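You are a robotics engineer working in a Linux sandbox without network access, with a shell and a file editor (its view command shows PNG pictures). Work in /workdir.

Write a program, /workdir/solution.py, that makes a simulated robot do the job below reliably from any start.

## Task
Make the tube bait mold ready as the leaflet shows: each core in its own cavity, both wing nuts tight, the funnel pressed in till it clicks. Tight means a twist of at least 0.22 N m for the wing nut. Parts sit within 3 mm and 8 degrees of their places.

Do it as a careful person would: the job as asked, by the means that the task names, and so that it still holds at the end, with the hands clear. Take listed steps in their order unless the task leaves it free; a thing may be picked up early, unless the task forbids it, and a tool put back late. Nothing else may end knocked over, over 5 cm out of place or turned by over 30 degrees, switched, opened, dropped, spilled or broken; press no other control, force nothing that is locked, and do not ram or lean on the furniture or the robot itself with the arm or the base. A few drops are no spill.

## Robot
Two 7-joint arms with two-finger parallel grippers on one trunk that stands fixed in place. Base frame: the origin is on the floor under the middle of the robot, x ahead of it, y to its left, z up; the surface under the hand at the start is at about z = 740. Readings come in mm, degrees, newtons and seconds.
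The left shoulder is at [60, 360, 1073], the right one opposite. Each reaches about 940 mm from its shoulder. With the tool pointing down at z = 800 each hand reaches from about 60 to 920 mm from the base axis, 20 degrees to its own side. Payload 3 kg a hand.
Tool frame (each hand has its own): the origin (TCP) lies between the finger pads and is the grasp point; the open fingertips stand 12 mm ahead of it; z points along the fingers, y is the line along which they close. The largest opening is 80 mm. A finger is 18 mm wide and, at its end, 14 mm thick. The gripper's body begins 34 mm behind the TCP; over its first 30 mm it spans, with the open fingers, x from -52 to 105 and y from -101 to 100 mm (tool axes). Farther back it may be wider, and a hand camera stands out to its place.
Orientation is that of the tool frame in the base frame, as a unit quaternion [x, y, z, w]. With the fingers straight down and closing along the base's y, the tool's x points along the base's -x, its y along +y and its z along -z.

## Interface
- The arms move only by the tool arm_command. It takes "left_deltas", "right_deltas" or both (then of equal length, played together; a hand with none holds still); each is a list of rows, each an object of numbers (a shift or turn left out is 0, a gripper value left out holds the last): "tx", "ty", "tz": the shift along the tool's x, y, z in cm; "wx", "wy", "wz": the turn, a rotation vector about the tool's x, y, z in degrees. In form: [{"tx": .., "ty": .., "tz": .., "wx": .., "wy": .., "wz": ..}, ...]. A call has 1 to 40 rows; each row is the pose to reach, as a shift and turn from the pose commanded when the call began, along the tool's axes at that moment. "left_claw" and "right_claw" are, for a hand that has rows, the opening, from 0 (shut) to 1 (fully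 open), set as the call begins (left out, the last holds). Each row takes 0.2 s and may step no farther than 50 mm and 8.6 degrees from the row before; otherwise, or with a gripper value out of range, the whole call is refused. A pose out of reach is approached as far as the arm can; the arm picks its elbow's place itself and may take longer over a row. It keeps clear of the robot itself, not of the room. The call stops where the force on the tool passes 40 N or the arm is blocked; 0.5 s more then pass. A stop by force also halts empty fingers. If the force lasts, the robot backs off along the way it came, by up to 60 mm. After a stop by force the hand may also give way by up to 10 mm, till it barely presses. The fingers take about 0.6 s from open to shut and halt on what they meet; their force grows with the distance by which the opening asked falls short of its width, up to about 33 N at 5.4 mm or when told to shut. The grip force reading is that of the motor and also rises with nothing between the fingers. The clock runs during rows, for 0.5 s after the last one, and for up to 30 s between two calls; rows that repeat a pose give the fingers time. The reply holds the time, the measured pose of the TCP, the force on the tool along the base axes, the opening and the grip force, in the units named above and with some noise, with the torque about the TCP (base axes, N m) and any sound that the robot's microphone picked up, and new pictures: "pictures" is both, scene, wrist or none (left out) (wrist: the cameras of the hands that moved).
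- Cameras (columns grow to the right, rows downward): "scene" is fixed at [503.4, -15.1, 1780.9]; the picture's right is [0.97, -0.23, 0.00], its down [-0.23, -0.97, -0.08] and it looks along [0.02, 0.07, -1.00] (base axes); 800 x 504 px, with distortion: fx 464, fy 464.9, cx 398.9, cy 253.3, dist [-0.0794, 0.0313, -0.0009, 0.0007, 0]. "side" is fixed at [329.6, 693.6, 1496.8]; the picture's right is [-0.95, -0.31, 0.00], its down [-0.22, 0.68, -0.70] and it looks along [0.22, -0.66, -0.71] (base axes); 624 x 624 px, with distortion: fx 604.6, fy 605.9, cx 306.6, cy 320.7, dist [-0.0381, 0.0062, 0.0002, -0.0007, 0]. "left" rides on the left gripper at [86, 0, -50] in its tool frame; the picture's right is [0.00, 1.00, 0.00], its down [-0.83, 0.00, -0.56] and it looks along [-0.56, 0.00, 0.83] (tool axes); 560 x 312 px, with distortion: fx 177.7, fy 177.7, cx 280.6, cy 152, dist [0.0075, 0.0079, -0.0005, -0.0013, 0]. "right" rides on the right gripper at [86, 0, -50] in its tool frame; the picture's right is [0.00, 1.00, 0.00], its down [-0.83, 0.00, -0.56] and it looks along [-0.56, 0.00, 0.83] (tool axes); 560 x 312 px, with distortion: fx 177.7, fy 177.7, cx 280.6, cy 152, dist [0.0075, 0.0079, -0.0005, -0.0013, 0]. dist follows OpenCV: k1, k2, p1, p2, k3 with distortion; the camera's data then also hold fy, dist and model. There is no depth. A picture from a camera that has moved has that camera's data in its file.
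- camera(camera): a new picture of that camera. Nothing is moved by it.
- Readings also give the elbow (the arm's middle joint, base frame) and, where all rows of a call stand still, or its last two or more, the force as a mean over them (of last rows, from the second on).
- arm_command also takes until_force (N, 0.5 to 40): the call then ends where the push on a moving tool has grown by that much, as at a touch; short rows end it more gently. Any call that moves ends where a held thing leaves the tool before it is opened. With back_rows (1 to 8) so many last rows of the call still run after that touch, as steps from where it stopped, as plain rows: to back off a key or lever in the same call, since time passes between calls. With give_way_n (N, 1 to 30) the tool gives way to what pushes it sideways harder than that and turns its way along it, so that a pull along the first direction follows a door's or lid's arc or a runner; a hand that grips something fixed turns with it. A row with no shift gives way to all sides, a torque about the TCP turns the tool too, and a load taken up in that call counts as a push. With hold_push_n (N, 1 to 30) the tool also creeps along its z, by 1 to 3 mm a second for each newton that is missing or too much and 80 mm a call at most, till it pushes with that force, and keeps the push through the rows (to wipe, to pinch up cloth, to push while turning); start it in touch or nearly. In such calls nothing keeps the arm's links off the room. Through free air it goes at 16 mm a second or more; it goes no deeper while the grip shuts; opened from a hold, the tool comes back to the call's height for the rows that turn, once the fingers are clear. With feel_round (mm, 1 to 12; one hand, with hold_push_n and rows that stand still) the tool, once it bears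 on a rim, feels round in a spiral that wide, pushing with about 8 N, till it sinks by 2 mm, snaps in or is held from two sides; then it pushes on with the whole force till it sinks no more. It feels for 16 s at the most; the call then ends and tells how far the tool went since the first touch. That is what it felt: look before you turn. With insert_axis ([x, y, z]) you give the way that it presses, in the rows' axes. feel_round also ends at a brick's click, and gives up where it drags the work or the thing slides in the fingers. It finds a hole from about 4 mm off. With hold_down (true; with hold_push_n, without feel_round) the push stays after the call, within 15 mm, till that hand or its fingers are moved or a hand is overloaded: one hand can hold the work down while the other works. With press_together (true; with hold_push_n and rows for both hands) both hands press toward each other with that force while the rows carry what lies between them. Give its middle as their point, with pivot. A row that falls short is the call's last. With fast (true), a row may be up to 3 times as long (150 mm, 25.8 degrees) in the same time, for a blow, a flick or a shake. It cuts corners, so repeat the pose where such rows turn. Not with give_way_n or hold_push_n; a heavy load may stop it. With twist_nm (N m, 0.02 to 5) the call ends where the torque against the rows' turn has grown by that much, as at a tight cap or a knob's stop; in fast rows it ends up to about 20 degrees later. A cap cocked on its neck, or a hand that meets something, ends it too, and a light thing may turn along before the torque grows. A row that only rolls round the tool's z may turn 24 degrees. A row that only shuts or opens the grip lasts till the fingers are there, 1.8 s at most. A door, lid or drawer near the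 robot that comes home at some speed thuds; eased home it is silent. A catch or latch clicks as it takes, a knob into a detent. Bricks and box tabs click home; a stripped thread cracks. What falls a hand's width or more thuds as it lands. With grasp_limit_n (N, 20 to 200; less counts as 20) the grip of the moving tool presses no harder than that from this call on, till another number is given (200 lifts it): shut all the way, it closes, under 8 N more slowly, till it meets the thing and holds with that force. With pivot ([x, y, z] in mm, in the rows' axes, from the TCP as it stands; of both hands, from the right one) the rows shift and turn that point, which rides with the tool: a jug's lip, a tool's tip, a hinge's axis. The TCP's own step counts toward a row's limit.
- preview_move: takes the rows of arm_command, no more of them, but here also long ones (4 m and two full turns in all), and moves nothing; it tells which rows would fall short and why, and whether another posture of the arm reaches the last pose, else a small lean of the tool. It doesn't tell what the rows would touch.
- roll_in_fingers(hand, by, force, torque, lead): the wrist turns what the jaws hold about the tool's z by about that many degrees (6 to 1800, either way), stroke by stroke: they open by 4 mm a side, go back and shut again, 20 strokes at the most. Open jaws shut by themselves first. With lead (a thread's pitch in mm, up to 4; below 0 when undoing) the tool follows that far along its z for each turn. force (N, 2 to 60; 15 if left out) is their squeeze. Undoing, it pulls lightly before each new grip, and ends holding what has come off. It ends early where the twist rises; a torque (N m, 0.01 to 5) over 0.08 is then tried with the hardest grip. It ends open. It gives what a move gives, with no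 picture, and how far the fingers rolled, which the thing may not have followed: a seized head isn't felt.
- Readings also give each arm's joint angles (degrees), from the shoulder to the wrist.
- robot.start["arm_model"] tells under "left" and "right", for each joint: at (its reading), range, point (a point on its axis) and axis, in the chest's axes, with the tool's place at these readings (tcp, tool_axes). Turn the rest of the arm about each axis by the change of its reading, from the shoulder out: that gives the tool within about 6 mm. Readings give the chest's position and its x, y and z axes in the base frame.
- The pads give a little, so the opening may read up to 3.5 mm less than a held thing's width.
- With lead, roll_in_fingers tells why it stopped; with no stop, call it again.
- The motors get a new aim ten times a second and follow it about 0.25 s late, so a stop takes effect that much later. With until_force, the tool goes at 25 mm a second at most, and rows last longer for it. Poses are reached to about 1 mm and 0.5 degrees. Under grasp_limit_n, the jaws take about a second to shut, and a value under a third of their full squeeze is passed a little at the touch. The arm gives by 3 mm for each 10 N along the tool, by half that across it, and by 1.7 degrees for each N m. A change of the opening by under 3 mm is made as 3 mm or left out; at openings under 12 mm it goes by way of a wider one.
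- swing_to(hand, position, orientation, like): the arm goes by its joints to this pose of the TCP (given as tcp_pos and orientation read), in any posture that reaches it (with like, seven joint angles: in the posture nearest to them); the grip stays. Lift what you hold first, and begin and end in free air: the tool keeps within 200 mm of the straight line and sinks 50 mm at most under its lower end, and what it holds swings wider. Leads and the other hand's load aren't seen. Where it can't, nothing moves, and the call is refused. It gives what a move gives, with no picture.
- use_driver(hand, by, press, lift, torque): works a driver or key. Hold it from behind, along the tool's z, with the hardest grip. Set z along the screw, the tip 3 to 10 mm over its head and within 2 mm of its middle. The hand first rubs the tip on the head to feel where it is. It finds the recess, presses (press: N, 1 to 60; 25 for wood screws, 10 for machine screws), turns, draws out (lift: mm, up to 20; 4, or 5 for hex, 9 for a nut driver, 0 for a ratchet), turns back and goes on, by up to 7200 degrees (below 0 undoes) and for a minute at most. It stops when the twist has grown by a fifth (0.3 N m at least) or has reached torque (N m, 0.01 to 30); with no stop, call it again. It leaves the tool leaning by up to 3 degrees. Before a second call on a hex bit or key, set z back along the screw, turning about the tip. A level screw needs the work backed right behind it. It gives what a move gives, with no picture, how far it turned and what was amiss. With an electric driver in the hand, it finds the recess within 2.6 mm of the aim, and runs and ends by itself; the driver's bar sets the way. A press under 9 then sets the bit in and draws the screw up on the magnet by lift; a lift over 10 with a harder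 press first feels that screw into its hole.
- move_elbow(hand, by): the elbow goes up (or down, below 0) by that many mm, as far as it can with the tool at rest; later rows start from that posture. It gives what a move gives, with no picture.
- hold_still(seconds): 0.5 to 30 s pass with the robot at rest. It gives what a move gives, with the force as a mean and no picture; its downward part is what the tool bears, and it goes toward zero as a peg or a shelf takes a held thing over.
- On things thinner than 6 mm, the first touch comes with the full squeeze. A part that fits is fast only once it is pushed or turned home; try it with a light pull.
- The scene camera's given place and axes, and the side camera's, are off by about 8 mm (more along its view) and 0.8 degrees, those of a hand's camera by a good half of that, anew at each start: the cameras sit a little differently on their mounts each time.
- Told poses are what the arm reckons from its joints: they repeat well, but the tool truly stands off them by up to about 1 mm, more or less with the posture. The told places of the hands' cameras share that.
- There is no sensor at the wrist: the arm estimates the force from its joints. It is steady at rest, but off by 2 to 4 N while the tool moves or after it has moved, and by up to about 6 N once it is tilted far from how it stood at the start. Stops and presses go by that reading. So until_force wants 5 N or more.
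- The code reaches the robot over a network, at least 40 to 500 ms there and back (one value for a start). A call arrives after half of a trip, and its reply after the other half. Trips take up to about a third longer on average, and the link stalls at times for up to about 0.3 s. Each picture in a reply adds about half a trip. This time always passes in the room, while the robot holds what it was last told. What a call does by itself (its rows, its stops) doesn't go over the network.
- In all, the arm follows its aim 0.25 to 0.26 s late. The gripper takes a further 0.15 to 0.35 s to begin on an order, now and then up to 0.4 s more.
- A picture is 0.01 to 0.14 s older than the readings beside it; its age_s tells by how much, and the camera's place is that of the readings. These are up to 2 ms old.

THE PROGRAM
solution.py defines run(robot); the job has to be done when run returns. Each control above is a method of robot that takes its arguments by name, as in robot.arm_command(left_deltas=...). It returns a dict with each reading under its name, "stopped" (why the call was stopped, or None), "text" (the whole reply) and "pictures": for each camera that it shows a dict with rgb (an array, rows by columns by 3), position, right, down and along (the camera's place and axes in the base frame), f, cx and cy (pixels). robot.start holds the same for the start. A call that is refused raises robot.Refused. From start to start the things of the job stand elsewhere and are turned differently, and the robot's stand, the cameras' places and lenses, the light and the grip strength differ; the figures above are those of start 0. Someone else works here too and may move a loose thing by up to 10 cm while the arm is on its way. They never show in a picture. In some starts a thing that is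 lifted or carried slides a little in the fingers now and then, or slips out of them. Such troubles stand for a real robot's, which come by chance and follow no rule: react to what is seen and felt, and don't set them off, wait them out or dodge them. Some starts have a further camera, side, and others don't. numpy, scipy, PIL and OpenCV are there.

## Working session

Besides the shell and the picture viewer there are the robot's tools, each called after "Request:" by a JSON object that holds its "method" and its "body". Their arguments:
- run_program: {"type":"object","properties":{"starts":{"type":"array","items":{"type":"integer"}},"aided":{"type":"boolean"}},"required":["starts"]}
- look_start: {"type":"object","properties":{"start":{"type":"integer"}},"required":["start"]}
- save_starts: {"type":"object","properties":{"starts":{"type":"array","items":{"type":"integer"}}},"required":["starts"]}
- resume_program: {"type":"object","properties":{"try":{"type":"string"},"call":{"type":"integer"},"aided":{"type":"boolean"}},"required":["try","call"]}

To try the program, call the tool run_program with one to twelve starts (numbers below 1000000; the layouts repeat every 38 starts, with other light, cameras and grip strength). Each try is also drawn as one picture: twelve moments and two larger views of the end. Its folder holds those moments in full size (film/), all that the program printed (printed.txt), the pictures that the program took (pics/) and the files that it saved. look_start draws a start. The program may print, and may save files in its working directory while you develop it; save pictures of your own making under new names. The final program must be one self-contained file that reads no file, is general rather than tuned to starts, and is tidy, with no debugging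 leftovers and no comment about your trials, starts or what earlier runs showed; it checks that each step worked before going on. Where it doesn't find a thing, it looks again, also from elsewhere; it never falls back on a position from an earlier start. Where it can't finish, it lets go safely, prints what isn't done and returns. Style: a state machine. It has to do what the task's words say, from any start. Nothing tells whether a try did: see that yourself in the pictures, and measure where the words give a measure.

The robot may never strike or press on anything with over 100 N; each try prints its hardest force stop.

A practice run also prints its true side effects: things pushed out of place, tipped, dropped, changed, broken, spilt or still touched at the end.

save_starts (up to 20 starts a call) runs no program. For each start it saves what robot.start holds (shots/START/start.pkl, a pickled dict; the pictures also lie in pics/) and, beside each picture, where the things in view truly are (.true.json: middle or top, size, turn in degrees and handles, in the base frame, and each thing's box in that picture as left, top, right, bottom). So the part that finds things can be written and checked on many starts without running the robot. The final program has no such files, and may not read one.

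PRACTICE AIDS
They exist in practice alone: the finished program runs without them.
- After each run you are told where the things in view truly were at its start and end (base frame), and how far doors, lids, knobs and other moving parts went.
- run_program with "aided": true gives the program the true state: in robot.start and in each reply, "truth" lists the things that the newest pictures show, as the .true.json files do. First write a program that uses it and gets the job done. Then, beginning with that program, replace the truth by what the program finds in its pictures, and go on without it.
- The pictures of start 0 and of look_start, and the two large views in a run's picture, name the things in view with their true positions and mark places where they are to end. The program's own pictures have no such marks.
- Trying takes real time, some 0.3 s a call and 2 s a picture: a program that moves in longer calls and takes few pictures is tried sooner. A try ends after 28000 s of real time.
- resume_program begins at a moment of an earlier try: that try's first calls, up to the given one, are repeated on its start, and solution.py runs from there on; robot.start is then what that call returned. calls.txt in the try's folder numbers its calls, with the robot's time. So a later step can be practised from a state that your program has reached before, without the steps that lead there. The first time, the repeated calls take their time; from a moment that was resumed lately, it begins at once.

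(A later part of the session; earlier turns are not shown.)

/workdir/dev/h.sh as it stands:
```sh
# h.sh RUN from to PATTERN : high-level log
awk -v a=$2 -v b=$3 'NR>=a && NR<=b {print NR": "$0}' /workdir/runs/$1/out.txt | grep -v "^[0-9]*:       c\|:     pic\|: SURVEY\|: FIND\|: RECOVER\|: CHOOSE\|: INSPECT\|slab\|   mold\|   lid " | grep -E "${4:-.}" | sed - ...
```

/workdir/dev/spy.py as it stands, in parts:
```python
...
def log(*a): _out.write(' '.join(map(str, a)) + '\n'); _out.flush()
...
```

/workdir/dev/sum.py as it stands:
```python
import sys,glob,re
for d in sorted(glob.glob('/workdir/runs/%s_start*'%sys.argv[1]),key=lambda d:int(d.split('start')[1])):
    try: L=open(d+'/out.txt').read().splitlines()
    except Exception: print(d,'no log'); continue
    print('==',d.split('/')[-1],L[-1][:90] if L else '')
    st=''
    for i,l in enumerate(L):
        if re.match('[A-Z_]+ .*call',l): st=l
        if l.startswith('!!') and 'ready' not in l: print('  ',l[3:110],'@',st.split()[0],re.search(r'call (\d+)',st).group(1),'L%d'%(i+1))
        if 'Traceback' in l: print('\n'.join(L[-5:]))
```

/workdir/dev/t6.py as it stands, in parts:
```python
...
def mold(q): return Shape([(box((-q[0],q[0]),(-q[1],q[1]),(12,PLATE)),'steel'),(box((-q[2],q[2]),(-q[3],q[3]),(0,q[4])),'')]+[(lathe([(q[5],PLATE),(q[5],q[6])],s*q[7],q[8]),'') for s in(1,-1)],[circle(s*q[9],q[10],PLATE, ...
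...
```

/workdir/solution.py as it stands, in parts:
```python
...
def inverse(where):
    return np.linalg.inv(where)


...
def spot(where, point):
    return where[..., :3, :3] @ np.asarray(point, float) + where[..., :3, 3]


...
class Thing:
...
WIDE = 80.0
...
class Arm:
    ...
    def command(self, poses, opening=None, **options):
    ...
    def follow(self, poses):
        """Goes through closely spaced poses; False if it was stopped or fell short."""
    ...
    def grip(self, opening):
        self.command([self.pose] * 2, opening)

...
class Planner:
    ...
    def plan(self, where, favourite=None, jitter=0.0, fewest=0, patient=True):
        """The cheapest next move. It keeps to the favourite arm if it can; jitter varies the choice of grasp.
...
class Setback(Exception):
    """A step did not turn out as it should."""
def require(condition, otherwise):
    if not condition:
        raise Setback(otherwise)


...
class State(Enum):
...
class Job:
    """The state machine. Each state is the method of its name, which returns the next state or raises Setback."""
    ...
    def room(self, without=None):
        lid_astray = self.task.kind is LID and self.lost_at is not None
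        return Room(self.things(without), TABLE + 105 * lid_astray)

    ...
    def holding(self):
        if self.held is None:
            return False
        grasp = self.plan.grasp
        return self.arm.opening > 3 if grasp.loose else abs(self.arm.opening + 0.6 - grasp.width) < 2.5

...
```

```bash
cd /workdir && cat > dev/gym.py <<'E'
# dev only: takes things up as if to seat them, lets them fall on the way, and recovers them
_travel = Job.travel; _choose = Job.choose
def _gym_choose(self):
    if 'cycle' not in _S:
        _S['cycle'] = 0; _S['_rng'] = np.random.default_rng(int(self.robot.start['left_tcp_pos'][0] * 10) + SEED)
        _S['order'] = ORDER[int(_S['_rng'].integers(len(ORDER)))]
    if _S['cycle'] >= len(_S['order']) or time.time() - _t0 > 3300: return State.LEAVE
    self.tasks.sort(key=lambda t: t.name != _S['order'][_S['cycle']])
    return _choose(self)
Job.choose = _gym_choose
def _dropping(self, goal, opening=WIDE):
    arm = self.arm
    if self.held is not None and self.plan.seats and _S['state'] == 'carry':
        rng = _S['_rng']
        route = self.room(self.thing).route(arm, arm.pose, goal, arm.opening, Thing(self.thing.kind, self.held))
        require(route, 'no way')
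        local = [spot(inverse(self.mold.pose) @ p, (0, 0, 8)) for p in route]
        free = [k for k, p in enumerate(local) if k > 1 and (abs(p[0]) > 140 or abs(p[1]) > 95)] or [2]
        k = int(rng.choice(free))
        arm.follow(route[:max(1, k - 1)])
        if self.holding():
            arm.command(route[max(1, k - 1):k + 2] + route[min(k + 1, len(route) - 1):][:1], arm.opening + 8)
            arm.grip(0)
        log('   DROPPED', self.task.name, 'after', self.task.moves, 'moves', self.task.setbacks, 'setbacks', 'at', local[k])
        _S['cycle'] += 1; self.task.moves = 1; self.task.setbacks = 0
        raise Setback('gym drop')
    return _travel(self, goal, opening)
Job.travel = _dropping
E
cat > dev/gym.sh <<'E'
cd /workdir; { cat src/[0-9]*.py dev/spy.py; echo "SEED = ${2:-0}; ORDER = $1"; cat dev/gym.py; } > solution.py; python3 -m py_compile solution.py && wc solution.py; rm -rf __pycache__
E
sh dev/gym.sh "[['first wing nut']*6+[o]*5 for o in ('blue core','red core','funnel','first dowel pin')]" 0
```

```text
  2060  12260 101962 solution.py
```

Request:
{"method": "run_program", "body": {"starts": [35,36,37,20,1,5,12,15], "aided": true}}

```text
start 35: the program ran to its end; ended at 2540 s after 818 calls; force stops 0; side effects: none; picture: runs/024_start35/film.png
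truly, at the start (base frame, mm): mold core middle [742.0, 223.0, 751.0], turned 21.0 degrees; mold core middle [768.0, 360.0, 751.0], turned -12.0 degrees; mold core middle [589.0, 418.0, 751.0], turned 49.0 degrees; mold core middle [645.0, 196.0, 751.0], turned 150.0 degrees; dowel pin middle [738.0, -136.0, 753.0], turned 176.0 degrees; dowel pin middle [825.0, 71.0, 753.0], turned -5.0 degrees; upper mold half middle [579.0, 1.0, 763.0], turned -86.0 degrees; wing nut middle [598.0, -275.0, 748.0], turned 41.0 degrees; wing nut middle [741.0, -49.0, 748.0], turned -55.0 degrees; sprue funnel middle [589.0, -176.0, 751.0], turned -117.0 degrees; pin rack middle [815.0, -180.0, 748.0], turned -90.0 degrees
truly, at the end (base frame, mm): mold core middle [742.0, 223.0, 751.0], turned 21.0 degrees; mold core middle [768.0, 360.0, 751.0], turned -12.0 degrees; mold core middle [589.0, 418.0, 751.0], turned 49.0 degrees; mold core middle [645.0, 196.0, 751.0], turned 150.0 degrees; dowel pin middle [738.0, -136.0, 753.0], turned 176.0 degrees; dowel pin middle [825.0, 71.0, 753.0], turned -5.0 degrees; upper mold half middle [579.0, 1.0, 763.0], turned -86.0 degrees; wing nut middle [598.0, -275.0, 748.0], turned 41.0 degrees; wing nut middle [611.0, 159.0, 751.0], turned 31.0 degrees; sprue funnel middle [644.0, -127.0, 751.0], turned 128.0 degrees
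first wing nut: gym drop
first wing nut: gym drop
first wing nut: gym drop
first wing nut: gym drop
first wing nut: gym drop
first wing nut: gym drop
funnel: gym drop
funnel: gym drop
funnel: gym drop
funnel: gym drop
funnel: gym drop
Not done: funnel, first wing nut, red core, yellow core, green core, blue core, first dowel pin, second dowel pin, upper half, second wing nut.

start 36: the program ran to its end; ended at 2173 s after 713 calls; force stops 0; side effects: none; picture: runs/024_start36/film.png
truly, at the start (base frame, mm): mold core middle [614.0, -135.0, 751.0], turned -96.0 degrees; mold core middle [889.0, 95.0, 751.0], turned 69.0 degrees; mold core middle [673.0, -42.0, 751.0], turned 166.0 degrees; mold core middle [711.0, 398.0, 751.0], turned -144.0 degrees; dowel pin middle [742.0, 81.0, 753.0], turned -2.0 degrees; dowel pin middle [646.0, -215.0, 753.0], turned -135.0 degrees; upper mold half middle [742.0, -288.0, 763.0], turned -85.0 degrees; wing nut middle [661.0, 77.0, 748.0], turned 144.0 degrees; wing nut middle [592.0, -255.0, 748.0], turned 3.0 degrees; sprue funnel middle [862.0, -395.0, 751.0], turned -172.0 degrees
truly, at the end (base frame, mm): mold core middle [690.0, -90.0, 751.0], turned -113.0 degrees; mold core middle [889.0, 95.0, 751.0], turned 69.0 degrees; mold core middle [673.0, -42.0, 751.0], turned 166.0 degrees; mold core middle [711.0, 398.0, 751.0], turned -144.0 degrees; dowel pin middle [742.0, 81.0, 753.0], turned -2.0 degrees; dowel pin middle [646.0, -215.0, 753.0], turned -135.0 degrees; upper mold half middle [742.0, -288.0, 763.0], turned -85.0 degrees; wing nut middle [691.0, 132.0, 751.0], turned -49.0 degrees; wing nut middle [592.0, -255.0, 748.0], turned 3.0 degrees; sprue funnel middle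 [862.0, -395.0, 751.0], turned -172.0 degrees
first wing nut: it has slipped
first wing nut: gym drop
first wing nut: gym drop
first wing nut: gym drop
first wing nut: gym drop
first wing nut: gym drop
first wing nut: gym drop
red core: gym drop
red core: gym drop
red core: gym drop
red core: gym drop
red core: gym drop
Not done: red core, first wing nut, yellow core, green core, blue core, first dowel pin, second dowel pin, upper half, second wing nut, funnel.

start 37: the program ran to its end; ended at 2307 s after 810 calls; force stops 0; side effects: none; picture: runs/024_start37/film.png
truly, at the start (base frame, mm): mold core middle [549.0, 52.0, 751.0], turned 82.0 degrees; mold core middle [514.0, 360.0, 751.0], turned -176.0 degrees; mold core middle [544.0, 172.0, 751.0], turned 30.0 degrees; mold core middle [785.0, 151.0, 751.0], turned -50.0 degrees; dowel pin middle [911.0, -165.0, 753.0], turned 119.0 degrees; dowel pin middle [801.0, -362.0, 753.0], turned -172.0 degrees; upper mold half middle [569.0, -223.0, 763.0], turned -108.0 degrees; wing nut middle [566.0, -46.0, 748.0], turned -132.0 degrees; wing nut middle [543.0, 102.0, 748.0], turned 101.0 degrees; sprue funnel middle [765.0, -395.0, 751.0], turned -7.0 degrees; pin rack middle [765.0, -230.0, 748.0], turned -90.0 degrees
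truly, at the end (base frame, mm): mold core middle [549.0, 52.0, 751.0], turned 82.0 degrees; mold core middle [514.0, 360.0, 751.0], turned -176.0 degrees; mold core middle [544.0, 172.0, 751.0], turned 30.0 degrees; mold core middle [785.0, 151.0, 751.0], turned -50.0 degrees; dowel pin middle [911.0, -165.0, 753.0], turned 119.0 degrees; dowel pin middle [801.0, -362.0, 753.0], turned -172.0 degrees; upper mold half middle [569.0, -223.0, 763.0], turned -108.0 degrees; wing nut middle [569.0, -43.0, 748.0], turned -127.0 degrees; wing nut middle [645.0, 200.0, 751.0], turned -115.0 degrees; sprue funnel middle [524.0, -61.0, 751.0], turned 114.0 degrees
first wing nut: gym drop
first wing nut: gym drop
first wing nut: gym drop
first wing nut: gym drop
first wing nut: gym drop
first wing nut: gym drop
funnel: gym drop
funnel: gym drop
funnel: gym drop
funnel: gym drop
funnel: gym drop
Not done: funnel, first wing nut, red core, yellow core, green core, blue core, first dowel pin, second dowel pin, upper half, second wing nut.

start 20: the program ran to its end; ended at 3291 s after 1111 calls; force stops 0; side effects: none; picture: runs/024_start20/film.png
truly, at the start (base frame, mm): mold core middle [561.0, 185.0, 751.0], turned -47.0 degrees; mold core middle [543.0, -21.0, 751.0], turned -112.0 degrees; mold core middle [613.0, -168.0, 751.0], turned -145.0 degrees; mold core middle [852.0, 61.0, 751.0], turned -155.0 degrees; dowel pin middle [782.0, -227.0, 753.0], turned 73.0 degrees; dowel pin middle [527.0, -233.0, 753.0], turned 15.0 degrees; upper mold half middle [678.0, -377.0, 763.0], turned -119.0 degrees; wing nut middle [879.0, -27.0, 748.0], turned 130.0 degrees; wing nut middle [806.0, -456.0, 748.0], turned 158.0 degrees; sprue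 funnel middle [844.0, -125.0, 751.0], turned -133.0 degrees; pin rack middle [815.0, -330.0, 748.0], turned -90.0 degrees
truly, at the end (base frame, mm): mold core middle [561.0, 185.0, 751.0], turned -47.0 degrees; mold core middle [543.0, -21.0, 751.0], turned -112.0 degrees; mold core middle [613.0, -168.0, 751.0], turned -145.0 degrees; mold core middle [852.0, 61.0, 751.0], turned -155.0 degrees; dowel pin middle [782.0, -227.0, 753.0], turned 73.0 degrees; dowel pin middle [527.0, -233.0, 753.0], turned 15.0 degrees; upper mold half middle [678.0, -377.0, 763.0], turned -119.0 degrees; wing nut middle [899.0, -11.0, 747.0], turned -137.0 degrees; wing nut middle [564.0, 13.0, 751.0], turned 157.0 degrees; sprue funnel middle [844.0, -125.0, 751.0], turned -133.0 degrees
red core: the leaflet is not in sight
red core: the leaflet is not in sight
first wing nut: the fingers did not get hold of it as planned
first wing nut: there is no way to take it
first wing nut: there is no way to take it
first wing nut: there is no way to take it
first wing nut: there is no way to take it
first wing nut: there is no way to take it
first wing nut: there is no way to take it
first wing nut: gym drop
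first wing nut: gym drop
first wing nut: gym drop
first wing nut: there is no way to take it
first wing nut: there is no way to take it
first wing nut: gym drop
first wing nut: there is no way to take it
first wing nut: it is not where it was seen
first wing nut: gym drop
Not done: first wing nut, red core, yellow core, green core, blue core, first dowel pin, second dowel pin, upper half, second wing nut, funnel.

start 1: the program ran to its end; ended at 2475 s after 884 calls; force stops 0; side effects: none; picture: runs/024_start1/film.png
truly, at the start (base frame, mm): mold core middle [586.0, 87.0, 751.0], turned 17.0 degrees; mold core middle [627.0, 248.0, 751.0], turned -25.0 degrees; mold core middle [639.0, 95.0, 751.0], turned -22.0 degrees; mold core middle [564.0, 229.0, 751.0], turned -22.0 degrees; dowel pin middle [850.0, -351.0, 753.0], turned -157.0 degrees; dowel pin middle [736.0, -286.0, 753.0], turned -58.0 degrees; upper mold half middle [605.0, -317.0, 763.0], turned -70.0 degrees; wing nut middle [633.0, 5.0, 748.0], turned 35.0 degrees; wing nut middle [738.0, -443.0, 748.0], turned -149.0 degrees; sprue funnel middle [608.0, -57.0, 751.0], turned -15.0 degrees
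truly, at the end (base frame, mm): mold core middle [604.0, 10.0, 751.0], turned -151.0 degrees; mold core middle [627.0, 248.0, 751.0], turned -25.0 degrees; mold core middle [639.0, 95.0, 751.0], turned -22.0 degrees; mold core middle [564.0, 229.0, 751.0], turned -22.0 degrees; dowel pin middle [850.0, -351.0, 753.0], turned -157.0 degrees; dowel pin middle [736.0, -286.0, 753.0], turned -58.0 degrees; upper mold half middle [605.0, -317.0, 763.0], turned -70.0 degrees; wing nut middle [586.0, -122.0, 751.0], turned -10.0 degrees; wing nut middle [738.0, -443.0, 748.0], turned -149.0 degrees; sprue funnel middle [608.0, -57.0, 751.0], turned -17.0 degrees
first wing nut: it is not where it was seen
first wing nut: gym drop
first wing nut: gym drop
first wing nut: gym drop
first wing nut: gym drop
first wing nut: gym drop
first wing nut: gym drop
red core: gym drop
red core: gym drop
red core: gym drop
red core: gym drop
red core: gym drop
Not done: red core, first wing nut, yellow core, green core, blue core, first dowel pin, second dowel pin, upper half, second wing nut, funnel.

start 5: the program ran to its end; ended at 3051 s after 948 calls; force stops 0; side effects: none; picture: runs/024_start5/film.png
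truly, at the start (base frame, mm): mold core middle [603.0, 262.0, 751.0], turned -98.0 degrees; mold core middle [478.0, 497.0, 751.0], turned -94.0 degrees; mold core middle [456.0, 302.0, 751.0], turned -153.0 degrees; mold core middle [561.0, 460.0, 751.0], turned -180.0 degrees; dowel pin middle [461.0, 139.0, 753.0], turned 11.0 degrees; dowel pin middle [710.0, -61.0, 753.0], turned 65.0 degrees; upper mold half middle [535.0, -122.0, 763.0], turned -65.0 degrees; wing nut middle [550.0, 329.0, 748.0], turned -15.0 degrees; wing nut middle [479.0, 66.0, 748.0], turned -76.0 degrees; sprue funnel middle [639.0, -125.0, 751.0], turned -79.0 degrees; pin rack middle [715.0, -180.0, 748.0], turned -90.0 degrees
truly, at the end (base frame, mm): mold core middle [603.0, 262.0, 751.0], turned -98.0 degrees; mold core middle [478.0, 497.0, 751.0], turned -94.0 degrees; mold core middle [456.0, 302.0, 751.0], turned -153.0 degrees; mold core middle [561.0, 460.0, 751.0], turned -180.0 degrees; dowel pin middle [480.0, 190.0, 745.0], turned -60.0 degrees; dowel pin middle [710.0, -61.0, 753.0], turned 65.0 degrees; upper mold half middle [535.0, -122.0, 763.0], turned -65.0 degrees; wing nut middle [550.0, 329.0, 748.0], turned -15.0 degrees; wing nut middle [515.0, 74.0, 751.0], turned 113.0 degrees; sprue funnel middle [639.0, -125.0, 751.0], turned -79.0 degrees
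first wing nut: there is no way for the arm
first wing nut: gym drop
first wing nut: gym drop
first wing nut: gym drop
first wing nut: gym drop
first wing nut: gym drop
first wing nut: gym drop
first dowel pin: gym drop
first dowel pin: it is no longer where it was
first dowel pin: it has been moved often and is no nearer to its seat
first dowel pin: it has been moved often and is no nearer to its seat
Not done: first dowel pin, first wing nut, red core, yellow core, green core, blue core, second dowel pin, upper half, second wing nut, funnel.

start 12: the program ran to its end; ended at 2979 s after 1040 calls; force stops 0; side effects: none; picture: runs/024_start12/film.png
truly, at the start (base frame, mm): mold core middle [439.0, 251.0, 751.0], turned -57.0 degrees; mold core middle [691.0, 181.0, 751.0], turned -28.0 degrees; mold core middle [636.0, 231.0, 751.0], turned -2.0 degrees; mold core middle [643.0, 377.0, 751.0], turned 86.0 degrees; dowel pin middle [740.0, 19.0, 753.0], turned 4.0 degrees; dowel pin middle [686.0, -85.0, 753.0], turned 37.0 degrees; upper mold half middle [576.0, -345.0, 763.0], turned -44.0 degrees; wing nut middle [442.0, 145.0, 748.0], turned 150.0 degrees; wing nut middle [444.0, -181.0, 748.0], turned -88.0 degrees; sprue funnel middle [444.0, -69.0, 751.0], turned -155.0 degrees; pin rack middle [715.0, -230.0, 748.0], turned -90.0 degrees; mold leaflet middle [925.0, 81.0, 873.0], turned -97.0 degrees
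truly, at the end (base frame, mm): mold core middle [439.0, 251.0, 751.0], turned -57.0 degrees; mold core middle [691.0, 181.0, 751.0], turned -28.0 degrees; mold core middle [639.0, 234.0, 751.0], turned -6.0 degrees; mold core middle [582.0, -110.0, 751.0], turned -43.0 degrees; dowel pin middle [740.0, 19.0, 753.0], turned 4.0 degrees; dowel pin middle [686.0, -85.0, 753.0], turned 37.0 degrees; upper mold half middle [576.0, -345.0, 763.0], turned -44.0 degrees; wing nut middle [482.0, 146.0, 751.0], turned 150.0 degrees; wing nut middle [444.0, -181.0, 748.0], turned -88.0 degrees; sprue funnel middle [444.0, -69.0, 751.0], turned -155.0 degrees
first wing nut: gym drop
first wing nut: gym drop
first wing nut: gym drop
first wing nut: gym drop
first wing nut: gym drop
first wing nut: gym drop
blue core: gym drop
blue core: it has been moved often and is no nearer to its seat
blue core: it has been moved often and is no nearer to its seat
blue core: gym drop
blue core: gym drop
blue core: gym drop
blue core: gym drop
Not done: blue core, first wing nut, red core, yellow core, green core, first dowel pin, second dowel pin, upper half, second wing nut, funnel.

start 15: the program ran to its end; ended at 3310 s after 1183 calls; force stops 0; side effects: none; picture: runs/024_start15/film.png
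truly, at the start (base frame, mm): mold core middle [718.0, 249.0, 751.0], turned 120.0 degrees; mold core middle [551.0, 112.0, 751.0], turned 137.0 degrees; mold core middle [710.0, 345.0, 751.0], turned 57.0 degrees; mold core middle [645.0, 162.0, 751.0], turned 86.0 degrees; dowel pin middle [834.0, -191.0, 753.0], turned -162.0 degrees; dowel pin middle [777.0, -5.0, 753.0], turned -19.0 degrees; upper mold half middle [603.0, -369.0, 763.0], turned -13.0 degrees; wing nut middle [589.0, -48.0, 748.0], turned 33.0 degrees; wing nut middle [556.0, -144.0, 748.0], turned 179.0 degrees; sprue funnel middle [789.0, 72.0, 751.0], turned 35.0 degrees; pin rack middle [765.0, -280.0, 748.0], turned -90.0 degrees
truly, at the end (base frame, mm): mold core middle [718.0, 249.0, 751.0], turned 120.0 degrees; mold core middle [551.0, 112.0, 751.0], turned 137.0 degrees; mold core middle [710.0, 345.0, 751.0], turned 57.0 degrees; mold core middle [645.0, 162.0, 751.0], turned 86.0 degrees; dowel pin middle [834.0, -191.0, 753.0], turned -162.0 degrees; dowel pin middle [568.0, 229.0, 745.0], turned 179.0 degrees; upper mold half middle [603.0, -369.0, 763.0], turned -13.0 degrees; wing nut middle [568.0, -22.0, 751.0], turned -80.0 degrees; wing nut middle [556.0, -144.0, 748.0], turned 179.0 degrees; sprue funnel middle [789.0, 72.0, 751.0], turned 35.0 degrees
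first wing nut: gym drop
first wing nut: gym drop
first wing nut: gym drop
first wing nut: gym drop
first wing nut: gym drop
first wing nut: gym drop
first dowel pin: gym drop
first dowel pin: gym drop
first dowel pin: gym drop
first dowel pin: it has slipped
first dowel pin: gym drop
first dowel pin: gym drop
Not done: first dowel pin, first wing nut, red core, yellow core, green core, blue core, second dowel pin, upper half, second wing nut, funnel.
```

```bash
cd /workdir; grep -h DROPPED runs/024_*/out.txt | awk '{print $2,$3,$4,$(NF-7),$(NF-6),$(NF-5)}' >/dev/null; for s in 35 36 37 20 1 5 12 15; do echo $s $(grep DROPPED runs/024_start$s/out.txt | sed -E 's/.*DROPPED ([a-z]+ )*([a-z]+) after ([0-9]+) moves ([0-9]+).*/\2:\3,\4/'); done; sh dev/h.sh 024_start20 1 900 "leaflet|again|plan|judge w|!!" 130
```

```text
35 nut:3,0 nut:2,1 nut:2,1 nut:2,1 nut:2,1 nut:2,1 funnel:1,0 funnel:2,1 funnel:3,1 funnel:2,1 funnel:2,1
36 nut:4,1 nut:2,1 nut:2,1 nut:2,1 nut:2,1 nut:2,1 core:1,0 core:2,1 core:2,1 core:2,1 core:2,1
37 nut:3,0 nut:2,1 nut:2,1 nut:2,1 nut:2,1 nut:2,1 funnel:1,0 funnel:2,1 funnel:2,1 funnel:2,1 funnel:3,1
20 nut:5,7 nut:3,1 nut:2,1 nut:2,3 nut:2,3
1 nut:4,1 nut:3,1 nut:2,1 nut:2,1 nut:2,1 nut:2,1 core:1,0 core:2,1 core:2,1 core:2,1 core:3,1
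5 nut:2,1 nut:2,1 nut:2,1 nut:2,1 nut:2,1 nut:2,1 pin:1,0
12 nut:2,0 nut:2,1 nut:2,1 nut:2,1 nut:2,1 nut:2,1 core:1,0 core:15,3 core:2,1 core:2,1 core:2,1
15 nut:4,0 nut:2,1 nut:2,1 nut:2,1 nut:2,1 nut:2,1 pin:1,0 pin:5,1 pin:3,1 pin:9,2 pin:3,1
25: leaflet leaflet q0.30 [ 757.5 -256.4 872. ] yaw -106 tilt 0 [0, 1, 2, 3, 4, 5]
26: !! red core: the leaflet is not in sight
56: leaflet leaflet q0.26 [ 759.6 -256. 872. ] yaw -106 tilt 0 [6, 7, 8, 9, 10, 11]
57: !! red core: the leaflet is not in sight
85: leaflet leaflet q1.08 [1050. 58.5 871.9] yaw -82 tilt 0 [12, 13, 14, 15, 16, 17]
189: plan right cost 10.4 to [710. 170. 747.9] loose w 36 pick [867.6 -25.2 756.6] lean [ 3.5 -35.8] [ 20.9 -29.3]
198: again wing nut q1.03 [879.2 -26. 747.6] yaw 129 tilt 90 | off [ 0.2 1. -0.4] yaw 130 tilt 90 [41, 42]
199: plan right cost 11.5 to [690. 160. 747.9] loose w 36 pick [868.8 -24.6 758.6] lean [ 5.8 -35.5] [ 22.8 -27.9]
207: judge wing nut q1.17 [878.6 -26.4 747.7] yaw 129 tilt 90 | off [-0.4 0.6 -0.3] yaw 130 tilt 90 [43]
211: !! first wing nut: the fingers did not get hold of it as planned
294: plan NONE
304: again wing nut q1.01 [899.1 -11.3 747.1] yaw -137 tilt 120 | off [ 0.1 -0.3 0.1] yaw -137 tilt 120 [62, 63]
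305: plan NONE
306: !! first wing nut: there is no way to take it
389: plan NONE
403: again wing nut q1.04 [898.5 -11.4 747.2] yaw -138 tilt 120 | off [-0.5 -0.4 0.2] yaw -137 tilt 120 [82, 83, 84]
404: plan NONE
405: !! first wing nut: there is no way to take it
490: plan NONE
501: again wing nut q1.02 [898.5 -11.4 747.2] yaw -139 tilt 120 | off [-0.5 -0.4 0.2] yaw -137 tilt 120 [103, 104, 105]
502: plan NONE
503: !! first wing nut: there is no way to take it
588: plan NONE
601: again wing nut q1.08 [898.9 -11. 747.2] yaw -138 tilt 120 | off [-0.1 0. 0.2] yaw -137 tilt 120 [124, 125, 126]
602: plan NONE
603: !! first wing nut: there is no way to take it
687: plan NONE
701: again wing nut q1.03 [898.6 -11.6 747.2] yaw -138 tilt 120 | off [-0.4 -0.6 0.2] yaw -137 tilt 120 [145, 146, 147]
702: plan NONE
703: !! first wing nut: there is no way to take it
787: plan NONE
801: again wing nut q1.05 [898.7 -11.3 747.3] yaw -138 tilt 120 | off [-0.3 -0.3 0.3] yaw -137 tilt 120 [166, 167, 168]
802: plan NONE
803: !! first wing nut: there is no way to take it
890: plan right cost 4.2 to [590. 80. 747.9] loose w 38 pick [ 804.1 -454.1 753.1] lean [-0. -0.] [-0. -0.]
```

```bash
cd /workdir && python3 dev/sum.py 024 | grep -v "gym drop" | grep -A6 "start5 \|start12 \|start15 "; L=$(grep -n "DROPPED first dowel" runs/024_start5/out.txt | head -1 | cut -d: -f1); sh dev/h.sh 024_start5 $L 1450 "again|plan|!!" 140
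```

```text
== 024_start5 END [call 948 clock 3051 real 3363 pics 291]
   first wing nut: there is no way for the arm @ INSPECT 89 L156
   first dowel pin: it is no longer where it was @ PICK 657 L1192
   first dowel pin: it has been moved often and is no nearer to its seat @ PICK 774 L1390
   first dowel pin: it has been moved often and is no nearer to its seat @ PICK 879 L1572
   Not done: first dowel pin, first wing nut, red core, yellow core, green core, blue core, second dowel pin,  @ LEAVE 944 L1692
== 024_start12 END [call 1040 clock 2979 real 3187 pics 320]
   blue core: it has been moved often and is no nearer to its seat @ PICK 637 L1137
   blue core: it has been moved often and is no nearer to its seat @ PICK 727 L1300
   Not done: blue core, first wing nut, red core, yellow core, green core, first dowel pin, second dowel pin,  @ LEAVE 1037 L1865
== 024_start15 END [call 1183 clock 3310 real 3436 pics 374]
   first dowel pin: it has slipped @ CARRY 843 L1478
   Not done: first dowel pin, first wing nut, red core, yellow core, green core, blue core, second dowel pin,  @ LEAVE 1179 L2058
== 024_start20 END [call 1111 clock 3291 real 3446 pics 395]
   red core: the leaflet is not in sight @ EXPLORE 0 L26
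   red core: the leaflet is not in sight @ EXPLORE 23 L57
   first wing nut: the fingers did not get hold of it as planned @ PICK 120 L211
879: !! first pin: gym drop
978: plan left cost 6.9 to [480. 180. 749.9] w 10 pick [499.5 167.5 752.8] lean [-0. 0.] [ 0. -0.]
990: again pin q0.78 [498.3 176.8 744.9] yaw 161 tilt 90 | off [-0.7 0.8 -0.1] yaw -17 tilt 90 [184, 185]
991: plan left cost 7.4 to [480. 190. 749.9] w 10 pick [497. 172.9 752.9] lean [-0. 0.] [ 0. -0.]
1009: plan right cost 5.2 to [480. 190. 752.9] w 10 pick [471.8 185.3 758.7] lean [ 17.5 -30.3] [ -0. -55.]
1021: again pin q0.92 [481.2 187.9 744.9] yaw 121 tilt 90 | off [ 0.2 0.9 -0.1] yaw 120 tilt 90 [187, 188]
1022: plan right cost 7.0 to [480. 190. 749.9] w 10 pick [474.2 183.7 752.9] lean [-0. 0.] [ 0. -0.]
1042: plan right cost 5.0 to [480. 180. 752.9] w 10 pick [471.8 185.3 758.7] lean [ 17.5 -30.3] [ -0. -55.]
1051: again pin q0.89 [479.8 189.8 744.9] yaw 120 tilt 90 | off [-0.2 0.8 -0.1] yaw -60 tilt 90 [190, 191]
1052: plan right cost 7.0 to [480. 190. 749.9] w 10 pick [469.3 183.7 752.9] lean [-0. 0.] [ 0. -0.]
1069: plan right cost 5.1 to [470. 180. 752.9] w 10 pick [471.8 185.3 758.7] lean [ 17.5 -30.3] [ -0. -55.]
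1078: again pin q0.86 [479.7 191.1 744.8] yaw 122 tilt 90 | off [-0.3 1.1 -0.2] yaw 119 tilt 90 [193, 194]
1079: plan right cost 7.0 to [480. 180. 749.9] w 10 pick [483.3 193.3 752.8] lean [-0. 0.] [ 0. -0.]
1095: plan right cost 4.9 to [470. 170. 752.9] w 10 pick [471.8 175.3 758.7] lean [ 17.5 -30.3] [ -0. -55.]
1104: again pin q0.77 [480.6 179.2 744.9] yaw 120 tilt 90 | off [ 0.6 0.2 -0.1] yaw 120 tilt 90 [196, 197]
1105: plan right cost 7.0 to [480. 180. 749.9] w 10 pick [484.2 181.3 752.9] lean [ 0. -0.] [ 0. -0.]
1121: plan right cost 5.2 to [480. 190. 752.9] w 10 pick [471.8 175.3 758.7] lean [ 17.5 -30.3] [ -0. -55.]
1130: again pin q0.90 [480.2 180.2 745. ] yaw 121 tilt 90 | off [ 0.2 0.2 -0. ] yaw 120 tilt 90 [199, 200]
1131: plan right cost 7.0 to [480. 190. 749.9] w 10 pick [483.7 182.4 753. ] lean [-0. 0.] [ 0. -0.]
1147: plan right cost 5.1 to [480. 190. 752.9] w 10 pick [471.8 185.3 758.7] lean [ 17.5 -30.3] [ -0. -55.]
1156: again pin q0.73 [479.9 190.1 745. ] yaw 125 tilt 90 | off [-0.1 1.1 -0. ] yaw 120 tilt 90 [202, 203]
1157: plan right cost 7.0 to [480. 190. 749.9] w 10 pick [486.6 194.8 753. ] lean [-0. 0.] [ 0. -0.]
1174: plan right cost 4.9 to [480. 180. 752.9] w 10 pick [471.8 185.3 758.7] lean [ 17.5 -30.3] [ -0. -55.]
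1183: again pin q0.71 [476. 192.1 744.9] yaw 126 tilt 90 | off [-3. 3.1 -0.1] yaw 120 tilt 90 [205, 206]
1184: plan right cost 6.9 to [480. 190. 749.9] w 10 pick [469.4 187.4 752.9] lean [ 0. -0.] [ 0. -0.]
1192: !! first pin: it is no longer where it was
1272: plan right cost 6.9 to [480. 190. 749.9] w 10 pick [471.9 186. 752.8] lean [-0. 0.] [ 0. -0.]
1289: again pin q0.87 [478.8 190.2 744.7] yaw 119 tilt 90 | off [-0.2 1.2 -0.3] yaw 120 tilt 90 [224, 225, 226]
1290: plan right cost 7.1 to [570. 210. 749.9] w 10 pick [489.5 196. 752.7] lean [-0. 0.] [ 0. -0.]
1309: plan right cost 4.3 to [480. 190. 752.9] w 10 pick [558.1 210. 756.3] lean [ -0. -50.] [ 20. -34.6]
1322: again pin q0.75 [569.2 211.8 744.6] yaw 89 tilt 90 | off [ 0.2 0.8 -0.4] yaw -89 tilt 90 [228, 229, 230]
1323: plan right cost 8.4 to [480. 190. 749.9] w 10 pick [565.7 211.8 754.6] lean [-0.1 -5. ] [-2.5 4.3]
1342: plan right cost 5.6 to [480. 190. 752.9] w 10 pick [471.8 185.3 758.7] lean [ 17.5 -30.3] [ -0. -55.]
1354: again pin q0.88 [479.4 191. 744.7] yaw 116 tilt 90 | off [ 0.4 1. -0.3] yaw 119 tilt 90 [232, 233, 234]
1355: plan right cost 7.0 to [470. 180. 749.9] w 10 pick [472. 187.5 752.7] lean [ 0. -0.] [ 0. -0.]
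1373: plan right cost 5.4 to [470. 190. 752.9] w 10 pick [461.8 175.3 758.7] lean [ 17.5 -30.3] [ -0. -55.]
1387: again pin q0.79 [469.7 180.1 744.8] yaw 121 tilt 90 | off [-0.3 1.1 -0.2] yaw -60 tilt 90 [236, 237, 238]
1388: plan right cost 7.1 to [470. 180. 749.9] w 10 pick [462.7 175.9 752.8] lean [-0. 0.] [ 0. -0.]
1390: !! first pin: it has been moved often and is no nearer to its seat
```

```bash
cd /workdir && L=$(grep -n "DROPPED blue" runs/024_start12/out.txt | head -1 | cut -d: -f1); sh dev/h.sh 024_start12 $L $((L+330)) "again|plan|!!" 140;  L=$(grep -n "DROPPED first dowel" runs/024_start15/out.txt | head -1 | cut -d: -f1); sh dev/h.sh 024_start15 $L $((L+220)) "again|plan|!!" 140
```

```text
819: !! blue core: gym drop
899: plan right cost 7.0 to [480. 50. 752.7] w 16 pick [592.6 162.6 754.9] lean [-2.3 -4.4] [0. 5.]
913: again blue core q1.01 [575. 150.2 747.9] yaw -65 tilt 90 | off [-0. 0.2 -0.1] yaw -120 tilt 90 [165, 166]
914: plan right cost 7.2 to [470. 40. 752.7] w 16 pick [591.9 163.6 755.3] lean [ -6.8 -13.3] [ 0. 15.]
933: plan right cost 4.8 to [480. 50. 751.5] w 16 pick [454.3 40. 757.6] lean [ 0. -30.] [ 0. 60.]
943: again blue core q1.00 [471.2 59. 747.7] yaw -106 tilt 90 | off [ 0.2 0. -0.3] yaw 86 tilt 90 [168, 169]
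944: plan right cost 6.7 to [480. 40. 752.7] w 16 pick [459.2 39.3 754.2] lean [ 0.1 -10. ] [-5. -8.7]
961: plan right cost 5.2 to [ 550. -160. 751.5] w 16 pick [465.8 48.2 756.3] lean [-20. -34.6] [25. 43.3]
971: again blue core q1.01 [490.8 57.8 747.7] yaw -115 tilt 90 | off [ 0.8 -0.2 -0.3] yaw 56 tilt 90 [171, 172]
972: plan right cost 6.4 to [470. 50. 752.7] w 16 pick [471. 46.6 754.4] lean [-2.5 -4.3] [ 0. -5.]
988: plan right cost 4.8 to [480. 30. 751.5] w 16 pick [454.3 50. 757.6] lean [ 0. -30.] [ 0. 60.]
999: again blue core q1.04 [470.7 69.8 747.9] yaw -70 tilt 90 | off [ 0.7 -0.2 -0.1] yaw 85 tilt 90 [174, 175]
1000: plan right cost 6.6 to [480. 40. 752.7] w 16 pick [460.5 50.2 755.1] lean [-0. 5.] [2.5 4.3]
1016: plan right cost 4.8 to [ 550. -160. 751.5] w 16 pick [465.8 48.2 756.3] lean [-20. -34.6] [25. 43.3]
1026: again blue core q0.99 [490.7 56.5 747.7] yaw -144 tilt 90 | off [ 0.7 0.5 -0.3] yaw 54 tilt 90 [177, 178]
1027: plan right cost 6.5 to [480. 30. 752.7] w 16 pick [471.8 45. 754.9] lean [2.6 4.3] [0. 5.]
1043: plan right cost 5.2 to [480. 30. 751.5] w 16 pick [464.3 30. 757.6] lean [ 0. -30.] [ 0. 60.]
1052: again blue core q1.04 [480.6 49.3 748. ] yaw -98 tilt 90 | off [ 0.6 0.3 -0. ] yaw 85 tilt 90 [180, 181]
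1053: plan right cost 6.4 to [480. 40. 752.7] w 16 pick [469. 29.8 754.7] lean [-0. -5.] [ 0. -5.]
1069: plan right cost 5.2 to [480. 30. 751.5] w 16 pick [464.3 40. 757.6] lean [ 0. -30.] [ 0. 60.]
1078: again blue core q1.04 [481.2 59.1 747.8] yaw -114 tilt 90 | off [ 0.2 0.1 -0.2] yaw 84 tilt 90 [183, 184]
1079: plan right cost 6.8 to [540. 220. 752.7] w 16 pick [468.9 39.7 754.2] lean [ -0.1 -10. ] [8.7 5. ]
1096: plan left cost 5.0 to [540. 230. 751.5] w 16 pick [548.2 205.8 756.3] lean [34.6 20. ] [-25. 43.3]
1107: again blue core q0.98 [523.2 210.9 747.6] yaw -92 tilt 90 | off [ 0.2 0.9 -0.4] yaw -155 tilt 90 [186, 187]
1108: plan left cost 6.3 to [540. 230. 752.7] w 16 pick [546.2 209.5 754.1] lean [8.8 4.7] [8.7 5. ]
1125: plan left cost 4.8 to [540. 230. 751.5] w 16 pick [548.2 215.8 756.3] lean [34.6 20. ] [-25. 43.3]
1134: again blue core q0.93 [522.7 220.3 747.8] yaw -10 tilt 90 | off [-0.3 0.3 -0.2] yaw -153 tilt 90 [189, 190]
1135: plan left cost 6.4 to [540. 230. 752.7] w 16 pick [545.1 220.4 754.8] lean [0. 0.] [-0. -0.]
1137: !! blue core: it has been moved often and is no nearer to its seat
904: !! first pin: gym drop
1016: plan left cost 8.4 to [540. 250. 749.9] w 10 pick [793. -10.7 755.8] lean [ -8.6 -23.5] [21.7 12.5]
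1026: again pin q1.12 [800.2 -13.1 744.9] yaw 70 tilt 90 | off [-0.8 -0.1 -0.1] yaw 70 tilt 90 [196, 197]
1027: plan left cost 8.5 to [540. 240. 749.9] w 10 pick [794.4 -11.1 755.7] lean [ -6.7 -18.8] [-10. 17.3]
1047: plan left cost 4.1 to [540. 240. 752.9] w 10 pick [550.3 246. 756.3] lean [-25. 43.3] [ 0. 40.]
1057: again pin q0.93 [540.7 239.6 744.8] yaw 120 tilt 90 | off [-0.3 0.6 -0.2] yaw 120 tilt 90 [199, 200]
1058: plan left cost 6.3 to [540. 240. 749.9] w 10 pick [533.6 235.5 752.8] lean [ 0. -0.] [ 0. -0.]
1075: plan left cost 3.9 to [540. 250. 752.9] w 10 pick [550.3 246. 756.3] lean [-25. 43.3] [ 0. 40.]
1084: again pin q0.98 [539.3 238.7 745. ] yaw 119 tilt 90 | off [-0.7 -0.3 -0. ] yaw -60 tilt 90 [202, 203]
1085: plan left cost 5.8 to [540. 240. 752.9] w 10 pick [549.7 244.5 755.3] lean [-24.5 43.6] [ 0. 40.]
1103: plan right cost 0.1 seats w 10 pick [539.3 239.3 766.4] lean [ 7.1 -7.1] [ 0. -10.1]
1115: again pin q1.16 [539.7 239.9 753.1] yaw 0 tilt 0 | off [-0.3 0.9 0.1] yaw 168 tilt 0 [205, 206]
1116: plan right cost 0.1 seats w 10 pick [539.4 239.6 766.7] lean [ 3.5 -3.5] [ 2.5 -4.4]
```

```bash
cd /workdir; ls; wc -l src/*
```

```text
dev
pics
runs
shots
solution.py
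src
src_021
src_022
start0
view
  154 src/10_geometry.py
  216 src/20_parts.py
  263 src/30_views.py
  273 src/40_finding.py
  205 src/50_arm.py
   97 src/60_room.py
  176 src/70_plans.py
  572 src/80_job.py
 1956 total
```

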